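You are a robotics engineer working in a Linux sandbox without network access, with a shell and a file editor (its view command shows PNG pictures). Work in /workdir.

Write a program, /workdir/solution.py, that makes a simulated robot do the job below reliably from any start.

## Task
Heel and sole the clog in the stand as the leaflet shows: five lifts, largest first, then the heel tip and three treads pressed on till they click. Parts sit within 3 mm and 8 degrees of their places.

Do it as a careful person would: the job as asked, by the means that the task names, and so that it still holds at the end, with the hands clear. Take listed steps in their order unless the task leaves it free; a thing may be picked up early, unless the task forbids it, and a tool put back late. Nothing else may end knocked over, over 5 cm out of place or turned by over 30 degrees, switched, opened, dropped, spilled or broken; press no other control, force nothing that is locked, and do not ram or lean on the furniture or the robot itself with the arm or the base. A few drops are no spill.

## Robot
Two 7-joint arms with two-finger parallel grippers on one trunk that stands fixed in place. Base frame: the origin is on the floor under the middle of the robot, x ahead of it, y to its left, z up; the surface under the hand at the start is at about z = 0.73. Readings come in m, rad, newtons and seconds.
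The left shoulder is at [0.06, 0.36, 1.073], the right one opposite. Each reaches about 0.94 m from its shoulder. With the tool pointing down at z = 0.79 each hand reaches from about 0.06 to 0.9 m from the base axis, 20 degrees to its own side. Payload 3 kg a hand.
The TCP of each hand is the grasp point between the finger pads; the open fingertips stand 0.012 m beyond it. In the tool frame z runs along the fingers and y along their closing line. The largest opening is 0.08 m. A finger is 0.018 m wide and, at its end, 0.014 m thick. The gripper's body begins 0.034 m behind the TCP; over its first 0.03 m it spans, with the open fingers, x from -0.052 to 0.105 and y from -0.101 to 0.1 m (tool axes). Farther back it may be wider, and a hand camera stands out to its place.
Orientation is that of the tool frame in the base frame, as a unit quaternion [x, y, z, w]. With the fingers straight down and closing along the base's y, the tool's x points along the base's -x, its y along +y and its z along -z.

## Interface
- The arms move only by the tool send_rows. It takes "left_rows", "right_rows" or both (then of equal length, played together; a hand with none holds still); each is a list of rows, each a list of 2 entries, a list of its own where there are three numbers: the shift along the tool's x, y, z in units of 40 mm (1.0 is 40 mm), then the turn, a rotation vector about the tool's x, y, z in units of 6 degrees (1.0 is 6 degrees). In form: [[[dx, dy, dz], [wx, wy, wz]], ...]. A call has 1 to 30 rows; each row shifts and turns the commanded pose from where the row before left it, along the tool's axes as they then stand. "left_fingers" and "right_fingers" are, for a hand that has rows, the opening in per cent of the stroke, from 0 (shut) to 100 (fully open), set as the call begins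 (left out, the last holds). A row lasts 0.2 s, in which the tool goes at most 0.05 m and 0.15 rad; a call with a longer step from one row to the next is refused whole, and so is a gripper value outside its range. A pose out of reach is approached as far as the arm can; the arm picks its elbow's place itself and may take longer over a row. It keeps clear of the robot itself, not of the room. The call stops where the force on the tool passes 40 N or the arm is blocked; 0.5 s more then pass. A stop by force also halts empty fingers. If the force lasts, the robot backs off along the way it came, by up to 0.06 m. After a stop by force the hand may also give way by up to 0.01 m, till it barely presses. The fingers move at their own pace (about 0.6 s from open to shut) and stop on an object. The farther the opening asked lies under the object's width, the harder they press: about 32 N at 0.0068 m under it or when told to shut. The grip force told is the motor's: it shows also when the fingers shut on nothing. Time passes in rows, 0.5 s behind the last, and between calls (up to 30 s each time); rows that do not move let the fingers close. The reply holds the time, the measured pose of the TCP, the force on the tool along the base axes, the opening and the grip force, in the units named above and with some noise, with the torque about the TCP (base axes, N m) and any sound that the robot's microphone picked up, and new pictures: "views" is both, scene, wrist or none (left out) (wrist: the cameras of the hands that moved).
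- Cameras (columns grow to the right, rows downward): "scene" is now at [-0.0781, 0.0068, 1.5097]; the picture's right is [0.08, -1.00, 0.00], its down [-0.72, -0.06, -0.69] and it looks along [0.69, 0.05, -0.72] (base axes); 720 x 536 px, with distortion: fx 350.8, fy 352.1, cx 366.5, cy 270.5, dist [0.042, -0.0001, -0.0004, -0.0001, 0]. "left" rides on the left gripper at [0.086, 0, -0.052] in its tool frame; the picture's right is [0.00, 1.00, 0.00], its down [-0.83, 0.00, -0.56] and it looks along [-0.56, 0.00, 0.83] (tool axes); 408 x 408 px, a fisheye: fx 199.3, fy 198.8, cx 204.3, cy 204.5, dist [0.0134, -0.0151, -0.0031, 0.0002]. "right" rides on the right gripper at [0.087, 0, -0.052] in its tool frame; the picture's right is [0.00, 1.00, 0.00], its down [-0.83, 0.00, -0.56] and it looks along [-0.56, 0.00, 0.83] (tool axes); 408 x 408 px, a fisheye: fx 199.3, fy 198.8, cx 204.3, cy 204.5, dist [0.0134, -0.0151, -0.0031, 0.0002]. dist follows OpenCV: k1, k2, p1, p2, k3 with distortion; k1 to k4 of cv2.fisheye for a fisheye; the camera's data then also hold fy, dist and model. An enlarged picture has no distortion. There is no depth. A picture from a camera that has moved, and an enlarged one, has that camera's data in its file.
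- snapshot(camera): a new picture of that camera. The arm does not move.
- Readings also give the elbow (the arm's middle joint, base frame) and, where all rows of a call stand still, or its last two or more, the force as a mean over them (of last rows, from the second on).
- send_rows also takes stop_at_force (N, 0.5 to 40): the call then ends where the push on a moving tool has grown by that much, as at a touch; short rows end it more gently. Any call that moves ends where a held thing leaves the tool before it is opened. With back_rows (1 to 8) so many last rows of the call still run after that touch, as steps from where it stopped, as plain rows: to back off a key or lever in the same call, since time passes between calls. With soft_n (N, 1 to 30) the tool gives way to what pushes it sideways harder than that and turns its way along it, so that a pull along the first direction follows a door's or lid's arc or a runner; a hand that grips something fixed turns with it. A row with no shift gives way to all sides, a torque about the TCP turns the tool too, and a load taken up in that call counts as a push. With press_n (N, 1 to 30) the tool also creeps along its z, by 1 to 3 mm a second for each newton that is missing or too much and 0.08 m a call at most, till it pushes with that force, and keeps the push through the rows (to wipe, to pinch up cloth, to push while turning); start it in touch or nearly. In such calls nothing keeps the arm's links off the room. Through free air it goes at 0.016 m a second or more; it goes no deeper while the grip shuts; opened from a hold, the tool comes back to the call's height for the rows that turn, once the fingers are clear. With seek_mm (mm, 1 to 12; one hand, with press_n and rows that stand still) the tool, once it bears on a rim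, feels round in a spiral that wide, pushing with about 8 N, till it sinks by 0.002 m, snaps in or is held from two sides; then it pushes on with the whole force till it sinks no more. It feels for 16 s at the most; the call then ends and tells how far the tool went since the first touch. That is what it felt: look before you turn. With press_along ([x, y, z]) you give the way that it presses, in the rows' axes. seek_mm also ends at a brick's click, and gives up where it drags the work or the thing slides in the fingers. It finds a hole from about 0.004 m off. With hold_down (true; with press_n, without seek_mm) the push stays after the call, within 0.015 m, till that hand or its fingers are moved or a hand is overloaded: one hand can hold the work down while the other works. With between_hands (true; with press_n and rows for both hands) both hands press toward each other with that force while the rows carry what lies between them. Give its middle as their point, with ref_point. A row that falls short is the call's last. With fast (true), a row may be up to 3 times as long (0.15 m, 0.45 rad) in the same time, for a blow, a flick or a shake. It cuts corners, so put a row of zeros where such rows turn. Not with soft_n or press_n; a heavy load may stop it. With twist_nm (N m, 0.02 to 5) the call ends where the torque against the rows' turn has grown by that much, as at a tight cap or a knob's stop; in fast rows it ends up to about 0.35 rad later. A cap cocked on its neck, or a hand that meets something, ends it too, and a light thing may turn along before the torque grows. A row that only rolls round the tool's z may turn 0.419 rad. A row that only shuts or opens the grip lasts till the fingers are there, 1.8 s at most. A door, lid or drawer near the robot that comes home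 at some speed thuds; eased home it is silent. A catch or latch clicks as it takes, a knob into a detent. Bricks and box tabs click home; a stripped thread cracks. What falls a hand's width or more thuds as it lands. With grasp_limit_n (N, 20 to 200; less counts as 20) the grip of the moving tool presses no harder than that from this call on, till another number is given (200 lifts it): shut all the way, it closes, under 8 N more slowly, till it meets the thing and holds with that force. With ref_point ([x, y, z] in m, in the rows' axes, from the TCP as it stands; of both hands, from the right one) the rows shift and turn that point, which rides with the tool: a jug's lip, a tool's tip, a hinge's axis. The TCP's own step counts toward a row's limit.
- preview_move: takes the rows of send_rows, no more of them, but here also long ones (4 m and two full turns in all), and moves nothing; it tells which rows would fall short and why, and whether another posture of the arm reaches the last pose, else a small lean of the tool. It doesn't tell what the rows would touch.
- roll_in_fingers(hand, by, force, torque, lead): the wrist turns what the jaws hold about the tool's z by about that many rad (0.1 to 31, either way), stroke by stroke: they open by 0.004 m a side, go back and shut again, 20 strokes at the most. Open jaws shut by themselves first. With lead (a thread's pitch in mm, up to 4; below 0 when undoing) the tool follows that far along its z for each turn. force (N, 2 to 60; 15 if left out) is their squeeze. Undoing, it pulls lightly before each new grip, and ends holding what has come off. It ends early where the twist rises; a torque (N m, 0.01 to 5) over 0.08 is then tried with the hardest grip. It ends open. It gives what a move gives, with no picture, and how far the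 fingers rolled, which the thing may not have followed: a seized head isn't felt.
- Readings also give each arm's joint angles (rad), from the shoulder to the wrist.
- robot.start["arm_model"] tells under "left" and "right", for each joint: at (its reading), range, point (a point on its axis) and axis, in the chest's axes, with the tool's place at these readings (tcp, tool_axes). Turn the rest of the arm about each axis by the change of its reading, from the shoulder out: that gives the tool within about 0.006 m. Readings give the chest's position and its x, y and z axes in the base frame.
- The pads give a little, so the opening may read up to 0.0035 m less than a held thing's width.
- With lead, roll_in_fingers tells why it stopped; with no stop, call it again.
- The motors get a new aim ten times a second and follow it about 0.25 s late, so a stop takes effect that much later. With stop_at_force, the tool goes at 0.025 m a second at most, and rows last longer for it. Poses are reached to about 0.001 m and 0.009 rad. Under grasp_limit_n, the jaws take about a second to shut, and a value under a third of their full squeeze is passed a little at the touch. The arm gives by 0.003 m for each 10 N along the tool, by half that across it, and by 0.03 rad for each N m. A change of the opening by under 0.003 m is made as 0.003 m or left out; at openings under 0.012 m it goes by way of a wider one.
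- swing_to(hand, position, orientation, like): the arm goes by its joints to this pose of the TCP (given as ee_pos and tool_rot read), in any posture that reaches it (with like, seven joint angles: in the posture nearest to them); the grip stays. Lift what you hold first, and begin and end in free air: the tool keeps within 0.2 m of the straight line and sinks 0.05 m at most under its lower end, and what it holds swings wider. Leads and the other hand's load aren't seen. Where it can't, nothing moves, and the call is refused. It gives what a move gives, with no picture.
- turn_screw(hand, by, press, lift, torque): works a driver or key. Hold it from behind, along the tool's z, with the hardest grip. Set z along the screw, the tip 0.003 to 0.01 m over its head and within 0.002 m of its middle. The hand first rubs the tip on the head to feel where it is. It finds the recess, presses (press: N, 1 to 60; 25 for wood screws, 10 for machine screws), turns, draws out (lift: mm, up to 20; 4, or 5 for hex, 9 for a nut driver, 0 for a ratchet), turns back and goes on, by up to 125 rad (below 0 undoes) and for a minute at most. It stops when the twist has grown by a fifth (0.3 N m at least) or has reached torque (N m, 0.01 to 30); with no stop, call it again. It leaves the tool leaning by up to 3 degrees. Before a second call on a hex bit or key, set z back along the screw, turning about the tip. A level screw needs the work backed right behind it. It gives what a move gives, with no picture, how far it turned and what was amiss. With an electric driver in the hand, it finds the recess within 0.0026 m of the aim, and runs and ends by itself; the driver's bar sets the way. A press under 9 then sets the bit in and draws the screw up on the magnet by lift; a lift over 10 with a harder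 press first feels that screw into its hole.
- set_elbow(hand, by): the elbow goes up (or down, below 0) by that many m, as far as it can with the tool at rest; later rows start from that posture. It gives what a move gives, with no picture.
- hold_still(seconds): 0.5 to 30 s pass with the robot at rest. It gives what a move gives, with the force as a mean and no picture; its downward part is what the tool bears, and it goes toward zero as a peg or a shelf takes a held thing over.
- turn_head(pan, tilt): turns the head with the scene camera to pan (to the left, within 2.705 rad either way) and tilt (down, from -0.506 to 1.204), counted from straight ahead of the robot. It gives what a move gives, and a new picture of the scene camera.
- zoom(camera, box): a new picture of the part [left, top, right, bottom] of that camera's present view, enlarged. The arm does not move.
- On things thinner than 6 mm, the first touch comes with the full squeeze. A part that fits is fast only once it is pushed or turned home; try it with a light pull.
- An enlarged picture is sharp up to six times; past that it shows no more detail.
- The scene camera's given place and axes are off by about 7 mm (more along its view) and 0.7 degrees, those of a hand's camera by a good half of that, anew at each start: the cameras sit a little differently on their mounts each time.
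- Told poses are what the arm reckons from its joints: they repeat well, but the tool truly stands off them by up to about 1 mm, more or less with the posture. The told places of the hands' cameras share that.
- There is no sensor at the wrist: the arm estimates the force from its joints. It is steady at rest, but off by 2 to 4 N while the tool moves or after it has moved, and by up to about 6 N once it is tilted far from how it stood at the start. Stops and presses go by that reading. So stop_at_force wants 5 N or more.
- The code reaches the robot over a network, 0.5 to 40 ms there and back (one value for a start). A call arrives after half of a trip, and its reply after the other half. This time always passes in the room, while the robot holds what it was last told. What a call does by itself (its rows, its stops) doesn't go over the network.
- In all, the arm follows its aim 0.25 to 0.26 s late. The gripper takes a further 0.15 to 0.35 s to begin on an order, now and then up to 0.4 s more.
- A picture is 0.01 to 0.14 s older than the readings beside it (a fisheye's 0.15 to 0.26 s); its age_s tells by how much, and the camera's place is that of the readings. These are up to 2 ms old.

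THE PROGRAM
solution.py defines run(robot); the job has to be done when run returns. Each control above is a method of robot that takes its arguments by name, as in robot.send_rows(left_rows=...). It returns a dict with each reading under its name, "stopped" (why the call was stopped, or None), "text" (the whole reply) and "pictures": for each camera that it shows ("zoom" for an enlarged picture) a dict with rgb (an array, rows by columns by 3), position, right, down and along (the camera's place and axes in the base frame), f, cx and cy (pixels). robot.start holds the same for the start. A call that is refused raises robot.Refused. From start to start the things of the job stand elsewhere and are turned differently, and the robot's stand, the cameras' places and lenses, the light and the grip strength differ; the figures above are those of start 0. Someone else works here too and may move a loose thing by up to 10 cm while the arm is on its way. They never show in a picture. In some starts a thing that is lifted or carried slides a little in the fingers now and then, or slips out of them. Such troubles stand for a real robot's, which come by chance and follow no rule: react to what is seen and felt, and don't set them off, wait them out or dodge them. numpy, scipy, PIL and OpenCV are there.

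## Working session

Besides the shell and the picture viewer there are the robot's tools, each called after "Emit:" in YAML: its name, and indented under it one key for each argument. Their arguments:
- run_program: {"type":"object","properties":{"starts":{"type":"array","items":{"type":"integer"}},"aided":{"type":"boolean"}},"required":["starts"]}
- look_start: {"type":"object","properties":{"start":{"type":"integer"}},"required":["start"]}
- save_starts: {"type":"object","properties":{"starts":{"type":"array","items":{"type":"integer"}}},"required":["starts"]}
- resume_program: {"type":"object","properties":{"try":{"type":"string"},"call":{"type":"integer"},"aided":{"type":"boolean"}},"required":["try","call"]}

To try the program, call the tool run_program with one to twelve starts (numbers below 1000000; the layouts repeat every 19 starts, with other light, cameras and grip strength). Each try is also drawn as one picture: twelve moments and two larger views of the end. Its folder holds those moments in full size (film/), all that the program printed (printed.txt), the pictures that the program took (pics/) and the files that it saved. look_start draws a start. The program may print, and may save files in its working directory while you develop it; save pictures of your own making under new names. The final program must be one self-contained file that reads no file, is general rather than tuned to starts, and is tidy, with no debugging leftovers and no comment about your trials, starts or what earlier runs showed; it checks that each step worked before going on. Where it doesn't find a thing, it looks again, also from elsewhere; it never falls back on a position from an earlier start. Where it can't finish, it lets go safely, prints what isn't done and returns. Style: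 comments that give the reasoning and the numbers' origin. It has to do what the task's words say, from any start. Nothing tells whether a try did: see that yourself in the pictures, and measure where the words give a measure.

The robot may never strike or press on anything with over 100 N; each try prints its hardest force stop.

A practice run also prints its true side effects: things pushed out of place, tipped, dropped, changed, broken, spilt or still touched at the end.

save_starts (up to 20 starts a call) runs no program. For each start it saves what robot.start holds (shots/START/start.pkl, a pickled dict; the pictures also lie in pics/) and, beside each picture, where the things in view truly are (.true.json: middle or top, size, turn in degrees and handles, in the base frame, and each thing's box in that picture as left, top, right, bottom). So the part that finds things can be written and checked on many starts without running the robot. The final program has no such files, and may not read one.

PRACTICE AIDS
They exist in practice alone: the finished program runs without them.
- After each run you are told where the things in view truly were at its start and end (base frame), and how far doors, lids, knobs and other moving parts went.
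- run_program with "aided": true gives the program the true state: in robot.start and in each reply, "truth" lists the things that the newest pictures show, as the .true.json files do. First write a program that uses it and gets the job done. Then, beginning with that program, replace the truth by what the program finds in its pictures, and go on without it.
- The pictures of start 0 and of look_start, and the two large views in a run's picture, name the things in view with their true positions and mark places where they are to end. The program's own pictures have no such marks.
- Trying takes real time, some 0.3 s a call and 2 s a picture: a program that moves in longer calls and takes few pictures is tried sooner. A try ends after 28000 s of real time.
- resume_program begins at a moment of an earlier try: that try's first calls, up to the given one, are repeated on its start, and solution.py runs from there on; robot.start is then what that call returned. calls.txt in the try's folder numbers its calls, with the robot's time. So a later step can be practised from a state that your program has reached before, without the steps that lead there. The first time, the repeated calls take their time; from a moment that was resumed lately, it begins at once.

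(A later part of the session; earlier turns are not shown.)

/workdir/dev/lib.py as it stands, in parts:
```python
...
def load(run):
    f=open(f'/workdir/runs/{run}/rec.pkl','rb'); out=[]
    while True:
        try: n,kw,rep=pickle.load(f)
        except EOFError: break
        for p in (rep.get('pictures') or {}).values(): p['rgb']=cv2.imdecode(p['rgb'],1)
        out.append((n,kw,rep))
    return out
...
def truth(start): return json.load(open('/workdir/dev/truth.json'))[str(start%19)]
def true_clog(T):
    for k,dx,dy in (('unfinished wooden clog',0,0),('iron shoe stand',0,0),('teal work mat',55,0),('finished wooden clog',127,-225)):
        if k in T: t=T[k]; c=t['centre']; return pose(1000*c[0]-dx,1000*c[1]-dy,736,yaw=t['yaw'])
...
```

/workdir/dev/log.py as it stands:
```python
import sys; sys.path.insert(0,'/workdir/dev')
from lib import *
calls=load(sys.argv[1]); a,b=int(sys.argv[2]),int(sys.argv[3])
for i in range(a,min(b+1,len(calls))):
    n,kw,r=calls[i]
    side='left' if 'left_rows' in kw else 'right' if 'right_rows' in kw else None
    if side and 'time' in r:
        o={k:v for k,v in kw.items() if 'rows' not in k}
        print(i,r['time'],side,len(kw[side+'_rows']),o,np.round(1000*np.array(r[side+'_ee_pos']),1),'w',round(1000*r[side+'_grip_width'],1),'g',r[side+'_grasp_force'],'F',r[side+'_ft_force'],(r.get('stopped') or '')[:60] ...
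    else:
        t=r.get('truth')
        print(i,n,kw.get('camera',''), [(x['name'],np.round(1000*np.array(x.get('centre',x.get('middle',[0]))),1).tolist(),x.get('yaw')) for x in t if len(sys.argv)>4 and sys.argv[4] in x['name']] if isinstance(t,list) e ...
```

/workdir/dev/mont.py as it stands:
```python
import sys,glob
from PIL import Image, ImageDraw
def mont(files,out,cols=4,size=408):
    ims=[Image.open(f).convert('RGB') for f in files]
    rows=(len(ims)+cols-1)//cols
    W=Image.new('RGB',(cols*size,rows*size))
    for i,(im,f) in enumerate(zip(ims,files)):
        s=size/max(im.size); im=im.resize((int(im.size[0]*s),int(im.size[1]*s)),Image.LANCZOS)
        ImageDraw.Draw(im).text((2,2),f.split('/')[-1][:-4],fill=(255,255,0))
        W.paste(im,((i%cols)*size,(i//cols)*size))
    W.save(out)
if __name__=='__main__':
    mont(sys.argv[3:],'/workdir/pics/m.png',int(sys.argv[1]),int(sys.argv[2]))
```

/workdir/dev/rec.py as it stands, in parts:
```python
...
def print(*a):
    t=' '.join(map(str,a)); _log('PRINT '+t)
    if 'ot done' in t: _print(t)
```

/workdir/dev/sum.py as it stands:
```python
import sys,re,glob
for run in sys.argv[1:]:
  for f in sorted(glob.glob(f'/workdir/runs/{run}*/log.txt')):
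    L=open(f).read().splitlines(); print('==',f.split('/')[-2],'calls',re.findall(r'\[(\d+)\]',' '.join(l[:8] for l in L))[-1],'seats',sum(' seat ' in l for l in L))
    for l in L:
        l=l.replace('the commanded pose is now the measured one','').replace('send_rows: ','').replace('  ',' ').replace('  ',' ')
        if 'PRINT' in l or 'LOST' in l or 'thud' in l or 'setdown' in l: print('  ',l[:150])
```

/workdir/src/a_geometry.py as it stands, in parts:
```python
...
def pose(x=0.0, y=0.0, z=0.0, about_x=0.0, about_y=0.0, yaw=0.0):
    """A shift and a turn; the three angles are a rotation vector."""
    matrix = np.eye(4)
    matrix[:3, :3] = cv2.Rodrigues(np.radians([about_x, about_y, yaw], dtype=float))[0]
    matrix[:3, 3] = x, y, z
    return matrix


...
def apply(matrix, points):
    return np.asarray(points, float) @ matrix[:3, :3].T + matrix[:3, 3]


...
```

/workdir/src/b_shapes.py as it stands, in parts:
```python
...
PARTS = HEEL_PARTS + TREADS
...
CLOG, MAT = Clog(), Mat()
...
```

Emit:
run_program:
  starts: [4,5,6,7,8,9,10,11]
  aided: true

```text
start 4: the program ran to its end; ended at 796 s after 372 calls; force stops 0; side effects: none; picture: runs/018_start4/film.png
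truly, at the start (base frame, m): largest heel lift middle [0.66, 0.173, 0.741], turned -82.0 degrees; large heel lift middle [0.498, 0.291, 0.741], turned 122.0 degrees; medium heel lift middle [0.51, 0.201, 0.741], turned 67.0 degrees; small heel lift middle [0.734, 0.138, 0.741], turned 169.0 degrees; smallest heel lift middle [0.76, 0.269, 0.741], turned -3.0 degrees; black heel tip middle [0.716, -0.064, 0.741], turned -12.0 degrees; ball tread middle [0.541, -0.298, 0.741], turned 95.0 degrees; front tread middle [0.549, -0.458, 0.735], turned 62.0 degrees; toe plate middle [0.51, -0.204, 0.741], turned 117.0 degrees; unfinished wooden clog middle [0.575, -0.02, 0.792], turned -90.0 degrees; finished wooden clog middle [0.702, -0.245, 0.778], turned -90.0 degrees; iron shoe stand middle [0.575, -0.02, 0.774], turned -90.0 degrees; teal work mat middle [0.63, -0.02, 0.733], turned -90.0 degrees; green shorts middle [0.746, 0.513, 0.763], its own corners (two of the hem, then the upper outer ends) [[0.7, 0.523, 0.731], [0.709, 0.394, 0.731], [0.813, 0.395, 0.736], [0.839, 0.543, 0.732]], the middle of its top edge [0.766, 0.437, 0.731], 18% lying open; clog leaflet middle [0.897, -0.082, 0.863], turned -84.0 degrees
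truly, at the end (base frame, m): largest heel lift middle [0.576, 0.071, 0.781], turned -90.0 degrees; large heel lift middle [0.577, 0.07, 0.791], turned -90.0 degrees; medium heel lift middle [0.577, 0.068, 0.801], turned -90.0 degrees; small heel lift middle [0.577, 0.067, 0.811], turned -90.0 degrees; smallest heel lift middle [0.576, 0.067, 0.821], turned -90.0 degrees; black heel tip middle [0.576, 0.066, 0.832], turned -90.0 degrees; ball tread middle [0.577, -0.048, 0.831], turned -90.0 degrees; front tread middle [0.576, -0.081, 0.831], turned -90.0 degrees; toe plate middle [0.577, -0.116, 0.831], turned -90.0 degrees; green shorts middle [0.746, 0.513, 0.763], its own corners (two of the hem, then the upper outer ends) [[0.7, 0.523, 0.731], [0.709, 0.394, 0.731], [0.813, 0.395, 0.736], [0.839, 0.543, 0.732]], the middle of its top edge [0.766, 0.437, 0.731], 18% lying open

start 5: the program ran to its end; ended at 795 s after 376 calls; force stops 0; side effects: none; picture: runs/018_start5/film.png
truly, at the start (base frame, m): largest heel lift middle [0.778, 0.133, 0.741], turned 124.0 degrees; large heel lift middle [0.634, 0.277, 0.741], turned -125.0 degrees; medium heel lift middle [0.62, 0.121, 0.741], turned -85.0 degrees; small heel lift middle [0.736, 0.018, 0.741], turned 119.0 degrees; smallest heel lift middle [0.791, 0.268, 0.741], turned -102.0 degrees; black heel tip middle [0.754, -0.073, 0.741], turned -23.0 degrees; ball tread middle [0.539, -0.517, 0.735], turned 92.0 degrees; front tread middle [0.664, -0.27, 0.741], turned 171.0 degrees; toe plate middle [0.584, -0.321, 0.741], turned 26.0 degrees; unfinished wooden clog middle [0.625, -0.07, 0.792], turned -90.0 degrees; iron shoe stand middle [0.625, -0.07, 0.774], turned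 -90.0 degrees; finished wooden clog middle [0.752, -0.295, 0.778], turned -90.0 degrees; teal work mat middle [0.68, -0.07, 0.733], turned -90.0 degrees
truly, at the end (base frame, m): largest heel lift middle [0.626, 0.02, 0.781], turned -90.0 degrees; large heel lift middle [0.627, 0.018, 0.791], turned -90.0 degrees; medium heel lift middle [0.626, 0.017, 0.801], turned -90.0 degrees; small heel lift middle [0.626, 0.017, 0.811], turned -90.0 degrees; smallest heel lift middle [0.626, 0.015, 0.821], turned -90.0 degrees; black heel tip middle [0.626, 0.015, 0.832], turned -90.0 degrees; ball tread middle [0.626, -0.099, 0.831], turned -90.0 degrees; front tread middle [0.626, -0.133, 0.831], turned -90.0 degrees; toe plate middle [0.626, -0.167, 0.831], turned -90.0 degrees

start 6: the program ran to its end; ended at 653 s after 322 calls; force stops 0; side effects: none; picture: runs/018_start6/film.png
truly, at the start (base frame, m): largest heel lift middle [0.765, 0.079, 0.741], turned 98.0 degrees; large heel lift middle [0.641, 0.263, 0.741], turned -74.0 degrees; medium heel lift middle [0.59, 0.065, 0.739], turned -177.0 degrees; small heel lift middle [0.842, 0.115, 0.741], turned -84.0 degrees; smallest heel lift middle [0.74, 0.24, 0.741], turned 89.0 degrees; black heel tip middle [0.843, 0.039, 0.741], turned 164.0 degrees; ball tread middle [0.586, -0.402, 0.739], turned 15.0 degrees; front tread middle [0.628, -0.297, 0.741], turned -10.0 degrees; toe plate middle [0.665, -0.504, 0.735], turned -71.0 degrees; unfinished wooden clog middle [0.675, -0.07, 0.792], turned -90.0 degrees; iron shoe stand middle [0.675, -0.07, 0.774], turned -90.0 degrees; teal work mat middle [0.73, -0.07, 0.733], turned -90.0 degrees; finished wooden clog middle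 [0.802, -0.295, 0.778], turned -90.0 degrees; clog leaflet middle [0.984, -0.003, 0.863], turned -90.0 degrees
truly, at the end (base frame, m): largest heel lift middle [0.676, 0.02, 0.781], turned -90.0 degrees; large heel lift middle [0.676, 0.018, 0.791], turned -90.0 degrees; medium heel lift middle [0.676, 0.018, 0.801], turned -91.0 degrees; small heel lift middle [0.676, 0.016, 0.811], turned -90.0 degrees; smallest heel lift middle [0.676, 0.015, 0.821], turned -90.0 degrees; black heel tip middle [0.676, 0.014, 0.832], turned -90.0 degrees; ball tread middle [0.676, -0.099, 0.831], turned -90.0 degrees; front tread middle [0.676, -0.133, 0.831], turned -90.0 degrees; toe plate middle [0.676, -0.167, 0.831], turned -90.0 degrees

start 7: the program ran to its end; ended at 716 s after 348 calls; force stops 0; side effects: none; picture: runs/018_start7/film.png
truly, at the start (base frame, m): largest heel lift middle [0.81, 0.073, 0.741], turned -82.0 degrees; large heel lift middle [0.73, 0.201, 0.741], turned -64.0 degrees; medium heel lift middle [0.692, 0.089, 0.741], turned -151.0 degrees; small heel lift middle [0.827, -0.021, 0.741], turned 138.0 degrees; smallest heel lift middle [0.836, 0.153, 0.741], turned -152.0 degrees; black heel tip middle [0.887, -0.113, 0.741], turned -109.0 degrees; ball tread middle [0.701, -0.328, 0.741], turned -32.0 degrees; front tread middle [0.755, -0.496, 0.739], turned -15.0 degrees; toe plate middle [0.603, -0.406, 0.735], turned -141.0 degrees; unfinished wooden clog middle [0.725, -0.12, 0.792], turned -90.0 degrees; iron shoe stand middle [0.725, -0.12, 0.774], turned -90.0 degrees; green shorts middle [0.896, 0.413, 0.763], its own corners (two of the hem, then the upper outer ends) [[0.85, 0.423, 0.731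], [0.859, 0.294, 0.731], [0.963, 0.295, 0.736], [0.989, 0.443, 0.732]], the middle of its top edge [0.916, 0.337, 0.731], 18% lying open
truly, at the end (base frame, m): largest heel lift middle [0.729, -0.031, 0.781], turned -90.0 degrees; large heel lift middle [0.73, -0.032, 0.791], turned -91.0 degrees; medium heel lift middle [0.729, -0.033, 0.801], turned -90.0 degrees; small heel lift middle [0.729, -0.034, 0.811], turned -90.0 degrees; smallest heel lift middle [0.729, -0.035, 0.821], turned -90.0 degrees; black heel tip middle [0.889, -0.113, 0.741], turned -110.0 degrees; ball tread middle [0.702, -0.328, 0.741], turned -32.0 degrees; front tread middle [0.756, -0.497, 0.739], turned -17.0 degrees; toe plate middle [0.603, -0.406, 0.735], turned -141.0 degrees
Not done: heel tip, toe plate, ball tread, front tread

start 8: the program ran to its end; ended at 791 s after 386 calls; force stops 0; side effects: none; picture: runs/018_start8/film.png
truly, at the start (base frame, m): largest heel lift middle [0.715, 0.258, 0.741], turned -61.0 degrees; large heel lift middle [0.559, 0.417, 0.741], turned -146.0 degrees; medium heel lift middle [0.586, 0.333, 0.741], turned 12.0 degrees; small heel lift middle [0.678, 0.035, 0.741], turned 30.0 degrees; smallest heel lift middle [0.741, 0.39, 0.741], turned -158.0 degrees; black heel tip middle [0.738, 0.155, 0.741], turned -46.0 degrees; ball tread middle [0.453, -0.034, 0.735], turned 168.0 degrees; front tread middle [0.394, -0.166, 0.735], turned -143.0 degrees; toe plate middle [0.562, -0.284, 0.74], turned -21.0 degrees; finished wooden clog middle [0.702, -0.145, 0.778], turned -90.0 degrees; unfinished wooden clog middle [0.575, 0.08, 0.792], turned -90.0 degrees; clog leaflet middle [0.897, 0.036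, 0.863], turned -94.0 degrees; iron shoe stand middle [0.575, 0.08, 0.774], turned -90.0 degrees; teal work mat middle [0.63, 0.08, 0.733], turned -90.0 degrees
truly, at the end (base frame, m): largest heel lift middle [0.577, 0.172, 0.781], turned -90.0 degrees; large heel lift middle [0.577, 0.171, 0.791], turned -90.0 degrees; medium heel lift middle [0.577, 0.17, 0.801], turned -90.0 degrees; small heel lift middle [0.577, 0.168, 0.811], turned -90.0 degrees; smallest heel lift middle [0.576, 0.167, 0.821], turned -89.0 degrees; black heel tip middle [0.576, 0.166, 0.832], turned -90.0 degrees; ball tread middle [0.577, 0.053, 0.831], turned -90.0 degrees; front tread middle [0.577, 0.019, 0.831], turned -90.0 degrees; toe plate middle [0.577, -0.015, 0.831], turned -90.0 degrees

start 9: the program ran to its end; ended at 794 s after 370 calls; force stops 0; side effects: none; picture: runs/018_start9/film.png
truly, at the start (base frame, m): largest heel lift middle [0.66, 0.223, 0.741], turned -82.0 degrees; large heel lift middle [0.578, 0.35, 0.741], turned 49.0 degrees; medium heel lift middle [0.487, 0.23, 0.739], turned 130.0 degrees; small heel lift middle [0.724, 0.147, 0.741], turned 1.0 degrees; smallest heel lift middle [0.698, 0.345, 0.741], turned 127.0 degrees; black heel tip middle [0.666, 0.056, 0.741], turned -59.0 degrees; ball tread middle [0.569, -0.158, 0.741], turned -145.0 degrees; front tread middle [0.496, -0.34, 0.739], turned 115.0 degrees; toe plate middle [0.437, -0.259, 0.735], turned 51.0 degrees; unfinished wooden clog middle [0.575, 0.03, 0.792], turned -90.0 degrees; finished wooden clog middle [0.702, -0.195, 0.778], turned -90.0 degrees; iron shoe stand middle [0.575, 0.03, 0.774], turned -90.0 degrees; teal work mat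 middle [0.63, 0.03, 0.733], turned -90.0 degrees
truly, at the end (base frame, m): largest heel lift middle [0.576, 0.121, 0.781], turned -90.0 degrees; large heel lift middle [0.576, 0.12, 0.791], turned -90.0 degrees; medium heel lift middle [0.576, 0.119, 0.801], turned -90.0 degrees; small heel lift middle [0.576, 0.117, 0.811], turned -90.0 degrees; smallest heel lift middle [0.576, 0.117, 0.821], turned -90.0 degrees; black heel tip middle [0.576, 0.116, 0.832], turned -90.0 degrees; ball tread middle [0.576, 0.002, 0.831], turned -90.0 degrees; front tread middle [0.576, -0.032, 0.831], turned -90.0 degrees; toe plate middle [0.577, -0.066, 0.831], turned -90.0 degrees; green shorts middle [0.746, 0.562, 0.763], its own corners (two of the hem, then the upper outer ends) [[0.701, 0.573, 0.731], [0.709, 0.444, 0.731], [0.814, 0.444, 0.736], [0.839, 0.593, 0.732]], the middle of its top edge [0.766, 0.487, 0.731], 18% lying open

start 10: the program ran to its end; ended at 792 s after 380 calls; force stops 0; side effects: none; picture: runs/018_start10/film.png
truly, at the start (base frame, m): largest heel lift middle [0.652, 0.237, 0.741], turned 166.0 degrees; large heel lift middle [0.587, 0.377, 0.741], turned -164.0 degrees; medium heel lift middle [0.506, 0.212, 0.741], turned -98.0 degrees; small heel lift middle [0.735, 0.252, 0.741], turned -155.0 degrees; smallest heel lift middle [0.702, 0.332, 0.741], turned 93.0 degrees; black heel tip middle [0.694, 0.02, 0.741], turned -74.0 degrees; ball tread middle [0.585, -0.284, 0.741], turned 22.0 degrees; front tread middle [0.61, -0.158, 0.741], turned 49.0 degrees; toe plate middle [0.497, -0.329, 0.74], turned 29.0 degrees; unfinished wooden clog middle [0.575, 0.03, 0.792], turned -90.0 degrees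; finished wooden clog middle [0.702, -0.195, 0.778], turned -90.0 degrees; iron shoe stand middle [0.575, 0.03, 0.774], turned -90.0 degrees; teal work mat middle [0.63, 0.03, 0.733], turned -90.0 degrees; green shorts middle [0.746, 0.563, 0.763], its own corners (two of the hem, then the upper outer ends) [[0.7, 0.573, 0.731], [0.709, 0.444, 0.731], [0.813, 0.445, 0.736], [0.839, 0.593, 0.732]], the middle of its top edge [0.766, 0.487, 0.731], 18% lying open
truly, at the end (base frame, m): largest heel lift middle [0.576, 0.12, 0.781], turned -90.0 degrees; large heel lift middle [0.577, 0.119, 0.791], turned -90.0 degrees; medium heel lift middle [0.576, 0.118, 0.801], turned -90.0 degrees; small heel lift middle [0.576, 0.117, 0.811], turned -90.0 degrees; smallest heel lift middle [0.576, 0.116, 0.821], turned -90.0 degrees; black heel tip middle [0.576, 0.115, 0.832], turned -90.0 degrees; ball tread middle [0.576, 0.002, 0.831], turned -90.0 degrees; front tread middle [0.576, -0.032, 0.831], turned -90.0 degrees; toe plate middle [0.576, -0.066, 0.831], turned -90.0 degrees; green shorts middle [0.746, 0.563, 0.763], its own corners (two of the hem, then the upper outer ends) [[0.7, 0.573, 0.731], [0.709, 0.444, 0.731], [0.813, 0.445, 0.736], [0.839, 0.593, 0.732]], the middle of its top edge [0.766, 0.487, 0.731], 18% lying open

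start 11: the program ran to its end; ended at 590 s after 293 calls; force stops 0; side effects: none; picture: runs/018_start11/film.png
truly, at the start (base frame, m): largest heel lift middle [0.791, 0.028, 0.741], turned 176.0 degrees; large heel lift middle [0.589, 0.21, 0.739], turned 77.0 degrees; medium heel lift middle [0.858, 0.271, 0.741], turned -172.0 degrees; small heel lift middle [0.796, -0.065, 0.741], turned 60.0 degrees; smallest heel lift middle [0.68, 0.168, 0.741], turned 11.0 degrees; black heel tip middle [0.838, 0.19, 0.741], turned -131.0 degrees; ball tread middle [0.739, -0.4, 0.738], turned -102.0 degrees; front tread middle [0.585, -0.32, 0.739], turned 109.0 degrees; toe plate middle [0.45, -0.156, 0.735], turned 103.0 degrees
truly, at the end (base frame, m): largest heel lift middle [0.676, 0.07, 0.781], turned -91.0 degrees; large heel lift middle [0.676, 0.068, 0.791], turned -91.0 degrees; medium heel lift middle [0.676, 0.068, 0.801], turned -91.0 degrees; small heel lift middle [0.676, 0.066, 0.811], turned -90.0 degrees; smallest heel lift middle [0.676, 0.065, 0.821], turned -90.0 degrees; black heel tip middle [0.676, 0.064, 0.832], turned -90.0 degrees; ball tread middle [0.739, -0.4, 0.738], turned -102.0 degrees; front tread middle [0.585, -0.32, 0.739], turned 109.0 degrees; toe plate middle [0.676, -0.117, 0.831], turned -90.0 degrees
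Not done: ball tread, front tread
```

```bash
cd /workdir && python3 dev/sum.py 018 | cut -c1-130; grep -hE "pressed|seek" runs/018*/log.txt | cut -c1-150
```

```text
== 018_start10 calls 379 seats 9
   [122] setdown small lift (([410. , 30. , 730.16]), 0, 0.0)
   [198] setdown heel tip (([410. , 30. , 730.16]), 0, (0.0393676814499031))
   [247] setdown toe plate (([410. , 30. , 730.16]), 45, (2.5426097195671673))
   [294] setdown ball tread (([410. , 30. , 730.16]), 0, 0.0)
   [344] setdown front tread (([410. , 30. , 730.16]), 90, (0.09304983091044505))
   PRINT Done: all nine parts are on the clog.
== 018_start11 calls 279 seats 7
   [41] setdown largest lift (([510. , -30. , 730.35]), 0, 0.0)
   [154] setdown small lift (([510. , -10. , 730.35]), 0, 0.0)
   PRINT ball tread: no hand gets over that place; trying again
   PRINT ball tread: no hand gets over that place; trying again
   PRINT ball tread: no hand gets over that place; trying again
   PRINT ball tread: no hand gets over that place; trying again
   PRINT ball tread: no hand gets over that place; trying again
   PRINT ball tread: no hand gets over that place; trying again
   PRINT ball tread: no hand gets over that place; trying again
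   PRINT ball tread: no hand gets over that place; trying again
   PRINT ball tread: no hand gets over that place; trying again
   PRINT ball tread: no hand gets over that place; trying again
   PRINT ball tread: no hand gets over that place; trying again
   PRINT ball tread: no hand gets over that place; trying again
   PRINT ball tread: it could not be put on
   PRINT Not done: ball tread, front tread
== 018_start4 calls 371 seats 9
   PRINT largest lift: it has moved; trying again
   [148] setdown small lift (([410. , -30. , 729.81]), 0, 0.0)
   [224] setdown heel tip (([410. , -30. , 729.81]), 0, 0.0)
   [334] setdown front tread (([410. , -30. , 729.81]), -45, 0.0)
   PRINT Done: all nine parts are on the clog.
== 018_start5 calls 375 seats 9
   PRINT medium lift: it has moved; trying again
   [174] setdown smallest lift (([470. , -30. , 730.39]), 45, 0.0)
   [229] setdown heel tip (([470. , -30. , 730.39]), 0, 0.0)
   [340] setdown front tread (([470. , -30. , 730.39]), 0, 0.0)
   PRINT Done: all nine parts are on the clog.
== 018_start6 calls 321 seats 9
   [124] setdown small lift (([510. , -70. , 730.2]), 0, 0.0)
   [203] setdown heel tip (([510. , -70. , 730.2]), 0, 0.0)
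   PRINT Done: all nine parts are on the clog.
== 018_start7 calls 344 seats 5
   [72] setdown large lift (([ 550. , -130. , 730.32]), 0, 0.0)
   [148] setdown small lift (([ 550. , -130. , 730.32]), 0, 0.0)
   PRINT heel tip: the fingers met something beside it; trying again
   PRINT heel tip: the fingers met something beside it; trying again
   PRINT heel tip: the fingers met something beside it; trying again
   PRINT heel tip: the fingers met something beside it; trying again
   PRINT heel tip: the fingers met something beside it; trying again
   PRINT heel tip: the fingers met something beside it; trying again
   PRINT heel tip: the fingers met something beside it; trying again
   PRINT heel tip: the fingers met something beside it; trying again
   PRINT heel tip: the fingers met something beside it; trying again
   PRINT heel tip: the fingers met something beside it; trying again
   PRINT heel tip: the fingers met something beside it; trying again
   PRINT heel tip: the fingers met something beside it; trying again
   PRINT heel tip: it could not be put on
   PRINT Not done: heel tip, toe plate, ball tread, front tread
== 018_start8 calls 385 seats 9
   PRINT small lift: it has moved; trying again
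   [154] setdown small lift (([410. , 70. , 730.04]), 0, 0.0)
   [201] setdown smallest lift (([410. , 70. , 730.04]), 0, 0.0)
   [250] setdown heel tip (([410. , 70. , 730.04]), 0, 0.0)
   [325] setdown ball tread (([410. , 70. , 730.04]), 0, 0.0)
   PRINT Done: all nine parts are on the clog.
== 018_start9 calls 369 seats 9
    [150] stopped=stopped in row 12 (left hand): the held thing left the tool; heard=thud
   PRINT smallest lift: stopped in row 12 (left hand): the held thing left the tool; ; trying again
   [151] LOST [643. 270. 890.]
   [203] setdown heel tip (([410. , 30. , 731.17]), 0, 0.0)
    [256] stopped=stopped in row 26 (right hand): the held thing left the tool; heard=thud
   PRINT toe plate: stopped in row 26 (right hand): the held thing left the tool; ; trying again
   [257] LOST [ 506. -118. 890.]
   [278] setdown toe plate (([410. , 30. , 731.17]), 0, 0.0)
   PRINT Done: all nine parts are on the clog.
```

```bash
cd /workdir && grep -n -A12 "plan heel tip" runs/018_start7/log.txt | head -16 | cut -c1-170; python3 dev/log.py 018_start7 208 222 | cut -c1-200; tail -22 runs/018_start11/log.txt | head -10 | cut -c1-150; ls runs/018_start7/d2[01]*; ls runs/018_start7/film; python3 dev/mont.py 3 540 runs/018_start7/d21[0-9]_*.jpg $(ls runs/018_start7/film/* | sed -n '10,11p') 
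```

```text
71:[217] plan heel tip ('right', 'cost', 80, 'yaw', 90, 'tilt', 40, 52, 0, ([ 3.5,  0. , 17.5]))
72-[221] last heel tip (([-0.27,  0.28, -0.42, -0.25,  0.09, -0.3 ]), 1.0)
73-   [223] send_rows: stopped=stopped in row 5 (right hand): the arm was blocked (forearm on something outside); the commanded pose is now t heard=None
74-PRINT heel tip: the fingers met something beside it; trying again
75-[227] inspect heel tip {'heel tip': 1.0, 'toe plate': 0.34, 'ball tread': 0.38, 'front tread': 0.32}
76:[228] plan heel tip ('right', 'cost', 80, 'yaw', 90, 'tilt', 40, 52, 0, ([ 3.5,  0. , 17.5]))
77-[232] last heel tip (([-0.28, -0.06, -0.11,  0.  , -0.14, -0.18]), 1.0)
78-   [234] send_rows: stopped=stopped in row 4 (right hand): the arm was blocked (forearm on something outside); the commanded pose is now t heard=None
79-PRINT heel tip: the fingers met something beside it; trying again
80-[238] inspect heel tip {'heel tip': 1.0, 'toe plate': 0.33}
81:[239] plan heel tip ('right', 'cost', 80, 'yaw', 90, 'tilt', 40, 52, 0, ([ 3.5, -0. , 17.5]))
82-[243] last heel tip (([-0.31,  0.28, -0.25, -0.19, -0.05, -0.27]), 1.0)
83-   [245] send_rows: stopped=stopped in row 5 (right hand): the arm was blocked (forearm on something outside); the commanded pose is now t heard=None
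84-PRINT heel tip: the fingers met something beside it; trying again
85-[249] inspect heel tip {'heel tip': 1.0, 'toe plate': 0.37, 'front tread': 0.26}
86:[250] plan heel tip ('right', 'cost', 80, 'yaw', 90, 'tilt', 40, 52, 0, ([ 3.5,  0. , 17.5]))
208 437.0 left 11 {'stop_at_force': 8.0} [724.6 -35.3 842. ] w 46.1 g 40.3 F [-2.2, -0.2, 2.4]  
209 439.1 left 8 {'stop_at_force': 8.0} [724.5 -35.1 833.1] w 46.1 g 40.6 F [-1.8, -0.2, 2.1]  
210 441.0 left 6 {'left_fingers': 70.125} [724.6 -35.  833.1] w 56.2 g 0.1 F [-1.8, -0.1, 2.3]  
211 442.7 left 6 {} [723.9 -35.6 890. ] w 56.2 g 0.1 F [-0.7, -0.2, 3.5]  
212 zoom left []
213 447.8 left 22 {} [380.5 480.5 999.8] w 56.2 g 0.1 F [-0.5, -1.8, 2.5]  
214 454.3 right 30 {} [ 808.5 -110.1  889.2] w 55.0 g 0.1 F [0.7, -1.7, -0.4]  
215 455.4 right 3 {} [ 808.5 -110.2  889.4] w 55.0 g 0.0 F [0.7, -1.7, -0.4]  
216 zoom right []
217 preview_move  []
218 457.8 right 6 {'right_fingers': 64.79115676197338} [ 808.5 -110.2  889.3] w 52.0 g 0.0 F [0.8, -1.5, -0.4]  
219 460.7 right 12 {} [ 887.  -112.9  889.5] w 52.0 g 0.0 F [2.6, 1.5, -0.4]  
220 466.6 right 27 {'stop_at_force': 8.0} [ 887.3 -113.1  774.9] w 52.0 g 0.0 F [1.6, 3.0, -0.1]  
221 zoom right []
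222 468.6 right 7 {'stop_at_force': 8.0} [ 888.  -112.1  771.5] w 52.0 g 0.0 F [1.5, 2.8, 1.8]  
[263] posts toe plate (([ 0.44, -0.34, -0.29,  0.01,  0.03, -0.31]), 0.82)
[265] grip toe plate (([ 0.02, -0.19, -0.18,  0.02, -0.03,  0.28]), (0.91), 29.5)
[270] touch toe plate (([ 0.03,  0.18, -0.75,  0.04, -0.09, -0.14]), (5.0), False)
   [271] send_rows: stopped= heard=snap
[271] down toe plate (([ 0.24, -0.31,  0.45, -0.07,  0.03, -0.14]), True, [-8.6, -4.6, 20.6])
[275] seat toe plate (([-0.37, -0.16, -0.84, -0.02, -0.31, -0.04]), 0.93)
[277] inspect ball tread {'ball tread': 0.65, 'front tread': 0.95}
[279] inspect ball tread {'ball tread': 0.66, 'front tread': 0.68}
PRINT ball tread: no hand gets over that place; trying again
PRINT ball tread: no hand gets over that place; trying again
runs/018_start7/d200_grip.jpg
runs/018_start7/d201_posts.jpg
runs/018_start7/d203_grip.jpg
runs/018_start7/d212_seat.jpg
runs/018_start7/d216_inspect.jpg
00_0s.png
01_25s.png
02_55s.png
03_110s.png
04_139s.png
05_176s.png
06_237s.png
07_296s.png
08_371s.png
09_461s.png
10_605s.png
11_716s.png
```

```bash
cd /workdir && grep -h "blocked" runs/018_start7/log.txt | head -1; python3 - <<'EOF'
import sys; sys.path.insert(0,'/workdir/dev')
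from lib import *
c=load('018_start7')
for i in (220,222,223):
    r=c[i][2]; print(i,{k:v for k,v in r.items() if k.startswith('right')}, r['stopped'])
print(c[0][2]['arm_model']['right'])
EOF
python3 dev/mont.py 3 540 runs/018_start7/film/09* runs/018_start7/film/10* runs/018_start7/d221_last.jpg runs/018_start11/d277* runs/018_start11/d279* runs/018_start11/film/11*
```

```text
   [223] send_rows: stopped=stopped in row 5 (right hand): the arm was blocked (forearm on something outside); the commanded pose is now t heard=None
220 {'right_ee_pos': [0.8873, -0.1131, 0.7749], 'right_tool_rot': [0.926, -0.157, 0.337, 0.057], 'right_ft_force': [1.6, 3.0, -0.1], 'right_mean force': [1.73, 2.84, 0.44], 'right_ft_torque': [-0.21, -0.06, -0.22], 'right_grip_width': 0.052, 'right_grasp_force': 0.0, 'right_joint angles': [0.262, 1.353, 0.127, 0.805, -0.991, 0.597, -1.813], 'right_elbow': [0.372, -0.265, 1.0619], "right joints allow a turn about the tool's z of": [4.363, -1.745]} None
222 {'right_ee_pos': [0.888, -0.1121, 0.7715], 'right_tool_rot': [0.924, -0.163, 0.34, 0.058], 'right_ft_force': [1.5, 2.8, 1.8], 'right_mean force': [1.67, 3.07, 1.54], 'right_ft_torque': [-0.15, 0.01, -0.14], 'right_grip_width': 0.052, 'right_grasp_force': 0.0, 'right_joint angles': [0.267, 1.375, 0.124, 0.773, -0.988, 0.602, -1.806], 'right_elbow': [0.3718, -0.2638, 1.0538], "right joints allow a turn about the tool's z of": [4.014, -1.745]} None
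223 {'right_ee_pos': [0.8895, -0.1116, 0.772], 'right_tool_rot': [0.925, -0.158, 0.339, 0.059], 'right_ft_force': [1.7, 3.3, 0.8], 'right_mean force': [1.61, 2.34, 0.76], 'right_ft_torque': [-0.3, -0.07, -0.24], 'right_grip_width': 0.052, 'right_grasp_force': 0.0, 'right_joint angles': [0.267, 1.386, 0.129, 0.752, -0.981, 0.607, -1.831], 'right_elbow': [0.3711, -0.2639, 1.0508], "right joints allow a turn about the tool's z of": [4.189, -1.745]} stopped in row 5 (right hand): the arm was blocked (forearm on something outside); the commanded pose is now the measured one
{'at': [0.10821, -0.16441, 0.0946, 2.15688, 0.01693, 1.14825, 0.19478], 'range': [[-2.86234, 2.86234], [-1.72788, 1.72788], [-2.86234, 2.86234], [0.10472, 3.03687], [-2.86234, 2.86234], [-0.57596, 3.12414], [-3.64774, 2.07694]], 'point': [[0.06, -0.36, 0.0], [0.06, -0.36, 0.0], [0.0086, -0.3656, 0.3117], [0.0883, -0.3491, 0.3252], [0.4649, -0.2735, 0.243], [0.4649, -0.2735, 0.243], [0.5512, -0.2564, 0.136]], 'axis': [[0.0, 0.0, 1.0], [-0.108, 0.9941, 0.0], [-0.1627, -0.0177, 0.9865], [-0.2001, 0.9797, -0.0154], [0.8949, 0.1763, -0.4099], [-0.1933, 0.9811, 0.0], [0.0001, 0.0001, -1.0]], 'slides': [False, False, False, False, False, False, False], 'tcp': [0.5512, -0.2564, 0.036], 'tool_axes': [[-1.0, 0.0002, -0.0001], [0.0002, 1.0, 0.0001], [0.0001, 0.0001, -1.0]]}
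```

View /workdir/pics/m.png

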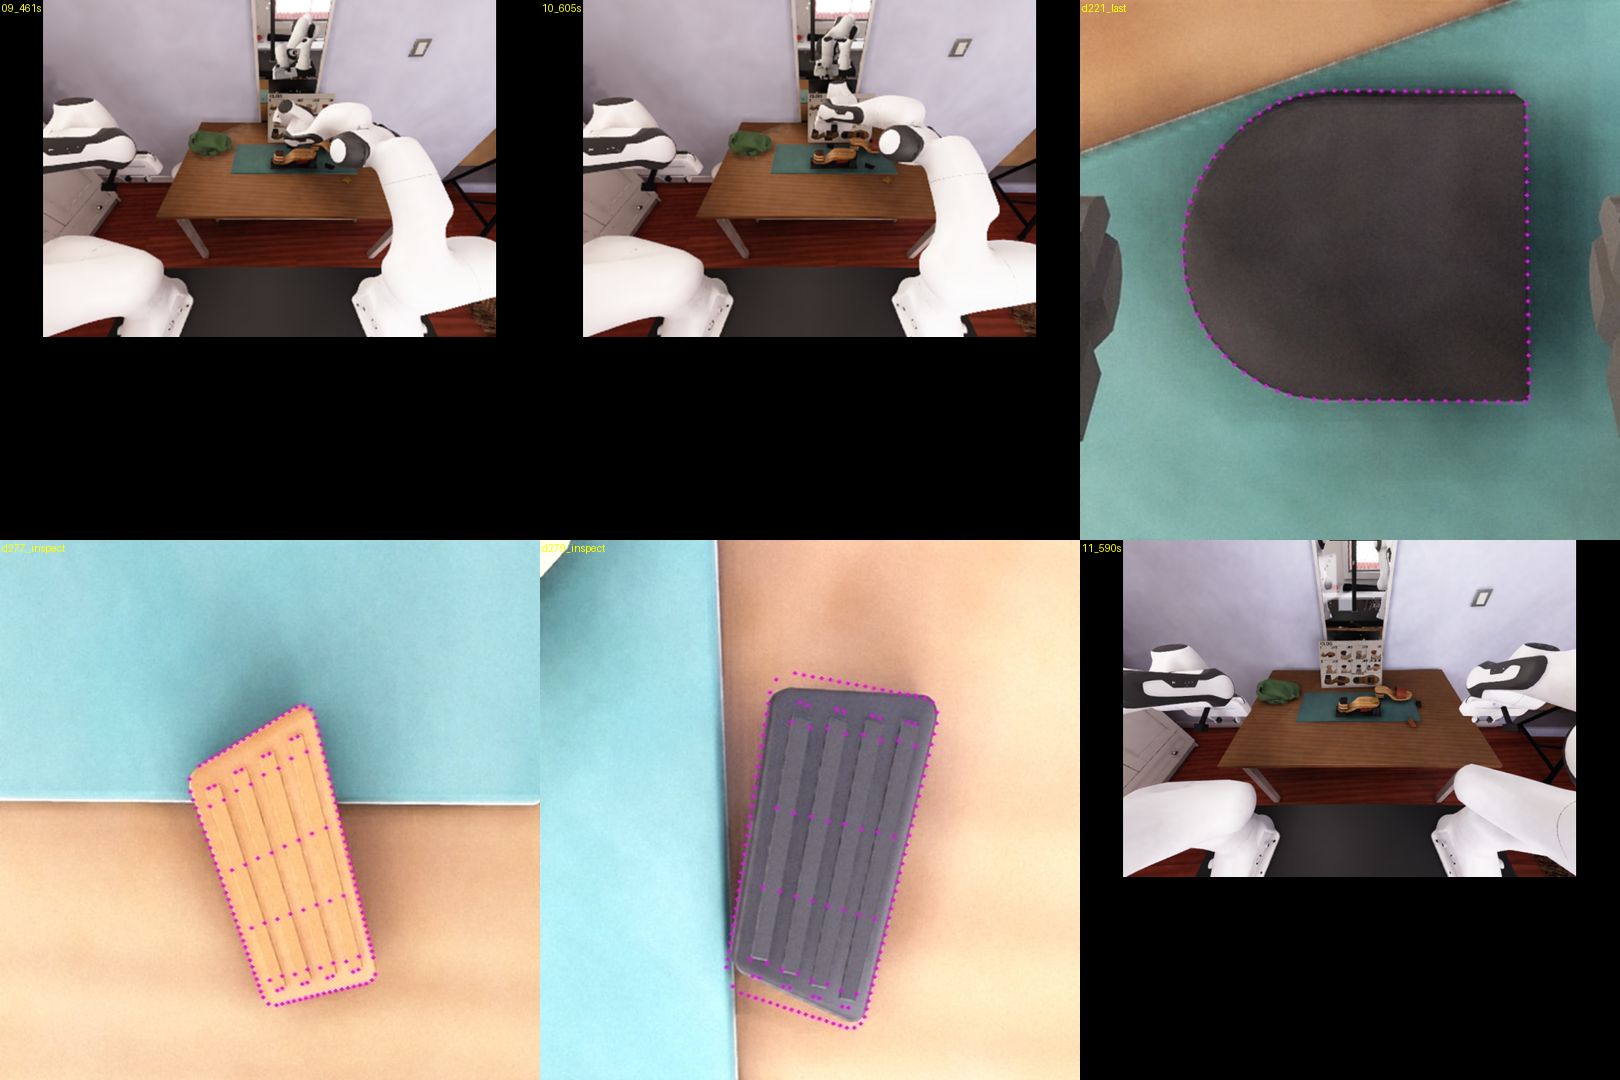

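```bash
cd /workdir && cat > dev/t19.py <<'EOF'
import sys; sys.path.insert(0,'/workdir/dev')
from lib import *
def loadlite(run):
    f=open(f'/workdir/runs/{run}/rec.pkl','rb'); out=[]
    while True:
        try: n,kw,rep=pickle.load(f)
        except EOFError: break
        rep.pop('pictures',None); out.append((n,kw,rep))
    return out
def fk(start,side,q):
    m=start['arm_model'][side]; T=pose(*1000*np.array(start['chest position'])); T[:3,:3]=np.array(start['chest axes']).T; out=[]
    for a,p,ax,qq in zip(m['at'],m['point'],m['axis'],q):
        p=1000*np.array(p); T=T@pose(*p)@pose(0,0,0,*np.degrees(qq-a)*np.array(ax))@pose(*-p); out.append((apply(T,p),T[:3,:3]@ax))
    return out,apply(T,1000*np.array(m['tcp']))
if __name__=='__main__':
    c=loadlite('018_start7'); st=c[0][2]
    for i in (220,222,223,234,245):
        r=c[i][2]; js,tcp=fk(st,'right',r['right_joint angles']); print(i,tcp,1000*np.array(r['right_ee_pos']),'wrist',js[5][0],'ax6',js[5][1],'ax5',js[4][1],'elbow',js[3][0])
        clog=true_clog(truth(7)); top=apply(clog,np.r_[CLOG.rim,[(x,y,t) for x,y,f,t in CLOG.posts]]); top=np.r_[top,apply(clog@PARTS[4].seat,PARTS[4].rim+[0,0,10])]
        w,a6,a5=js[5][0],js[5][1],js[4][1]; rel=top-w; s=rel@a6; d=np.linalg.norm(rel-np.outer(s,a6),axis=1)
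        print('   by axial position:',[(lo,round(d[(s>=lo)&(s<lo+25)].min())) for lo in range(-150,150,25) if ((s>=lo)&(s<lo+25)).any()])
EOF
python3 dev/t19.py
```

```text
220 [ 886.69 -113.09  773.82] [ 887.3 -113.1  774.9] wrist [ 717.81 -143.95  919.15] ax6 [-0.62  0.47 -0.62] ax5 [ 0.78  0.3  -0.55] elbow [ 372.4  -265.32 1061.5 ]
   by axial position: [(0, 97), (25, 81), (50, 65), (75, 53), (100, 61), (125, 80)]
222 [ 888.41 -112.38  771.26] [ 888.  -112.1  771.5] wrist [ 718.43 -142.48  915.46] ax6 [-0.62  0.47 -0.63] ax5 [ 0.78  0.3  -0.54] elbow [ 371.67 -264.08 1054.29]
   by axial position: [(-25, 120), (0, 94), (25, 78), (50, 59), (75, 50), (100, 59), (125, 77)]
223 [ 890.14 -111.53  772.38] [ 889.5 -111.6  772. ] wrist [ 719.39 -141.65  915.68] ax6 [-0.61  0.49 -0.63] ax5 [ 0.79  0.31 -0.53] elbow [ 371.34 -263.75 1050.76]
   by axial position: [(-25, 121), (0, 94), (25, 78), (50, 60), (75, 50), (100, 59), (125, 76)]
234 [ 882.28 -106.16  780.25] [ 882.4 -106.1  780.6] wrist [ 713.45 -139.16  925.17] ax6 [-0.63  0.44 -0.64] ax5 [ 0.77  0.29 -0.57] elbow [ 371.05 -260.3  1074.79]
   by axial position: [(0, 105), (25, 89), (50, 71), (75, 60), (100, 68), (125, 88)]
245 [ 885.92 -102.71  781.03] [ 886.  -103.   780.7] wrist [ 715.19 -134.37  924.01] ax6 [-0.62  0.47 -0.63] ax5 [ 0.78  0.29 -0.55] elbow [ 369.83 -256.84 1065.54]
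   by axial position: [(-25, 135), (0, 106), (25, 89), (50, 71), (75, 61), (100, 69), (125, 85)]
```

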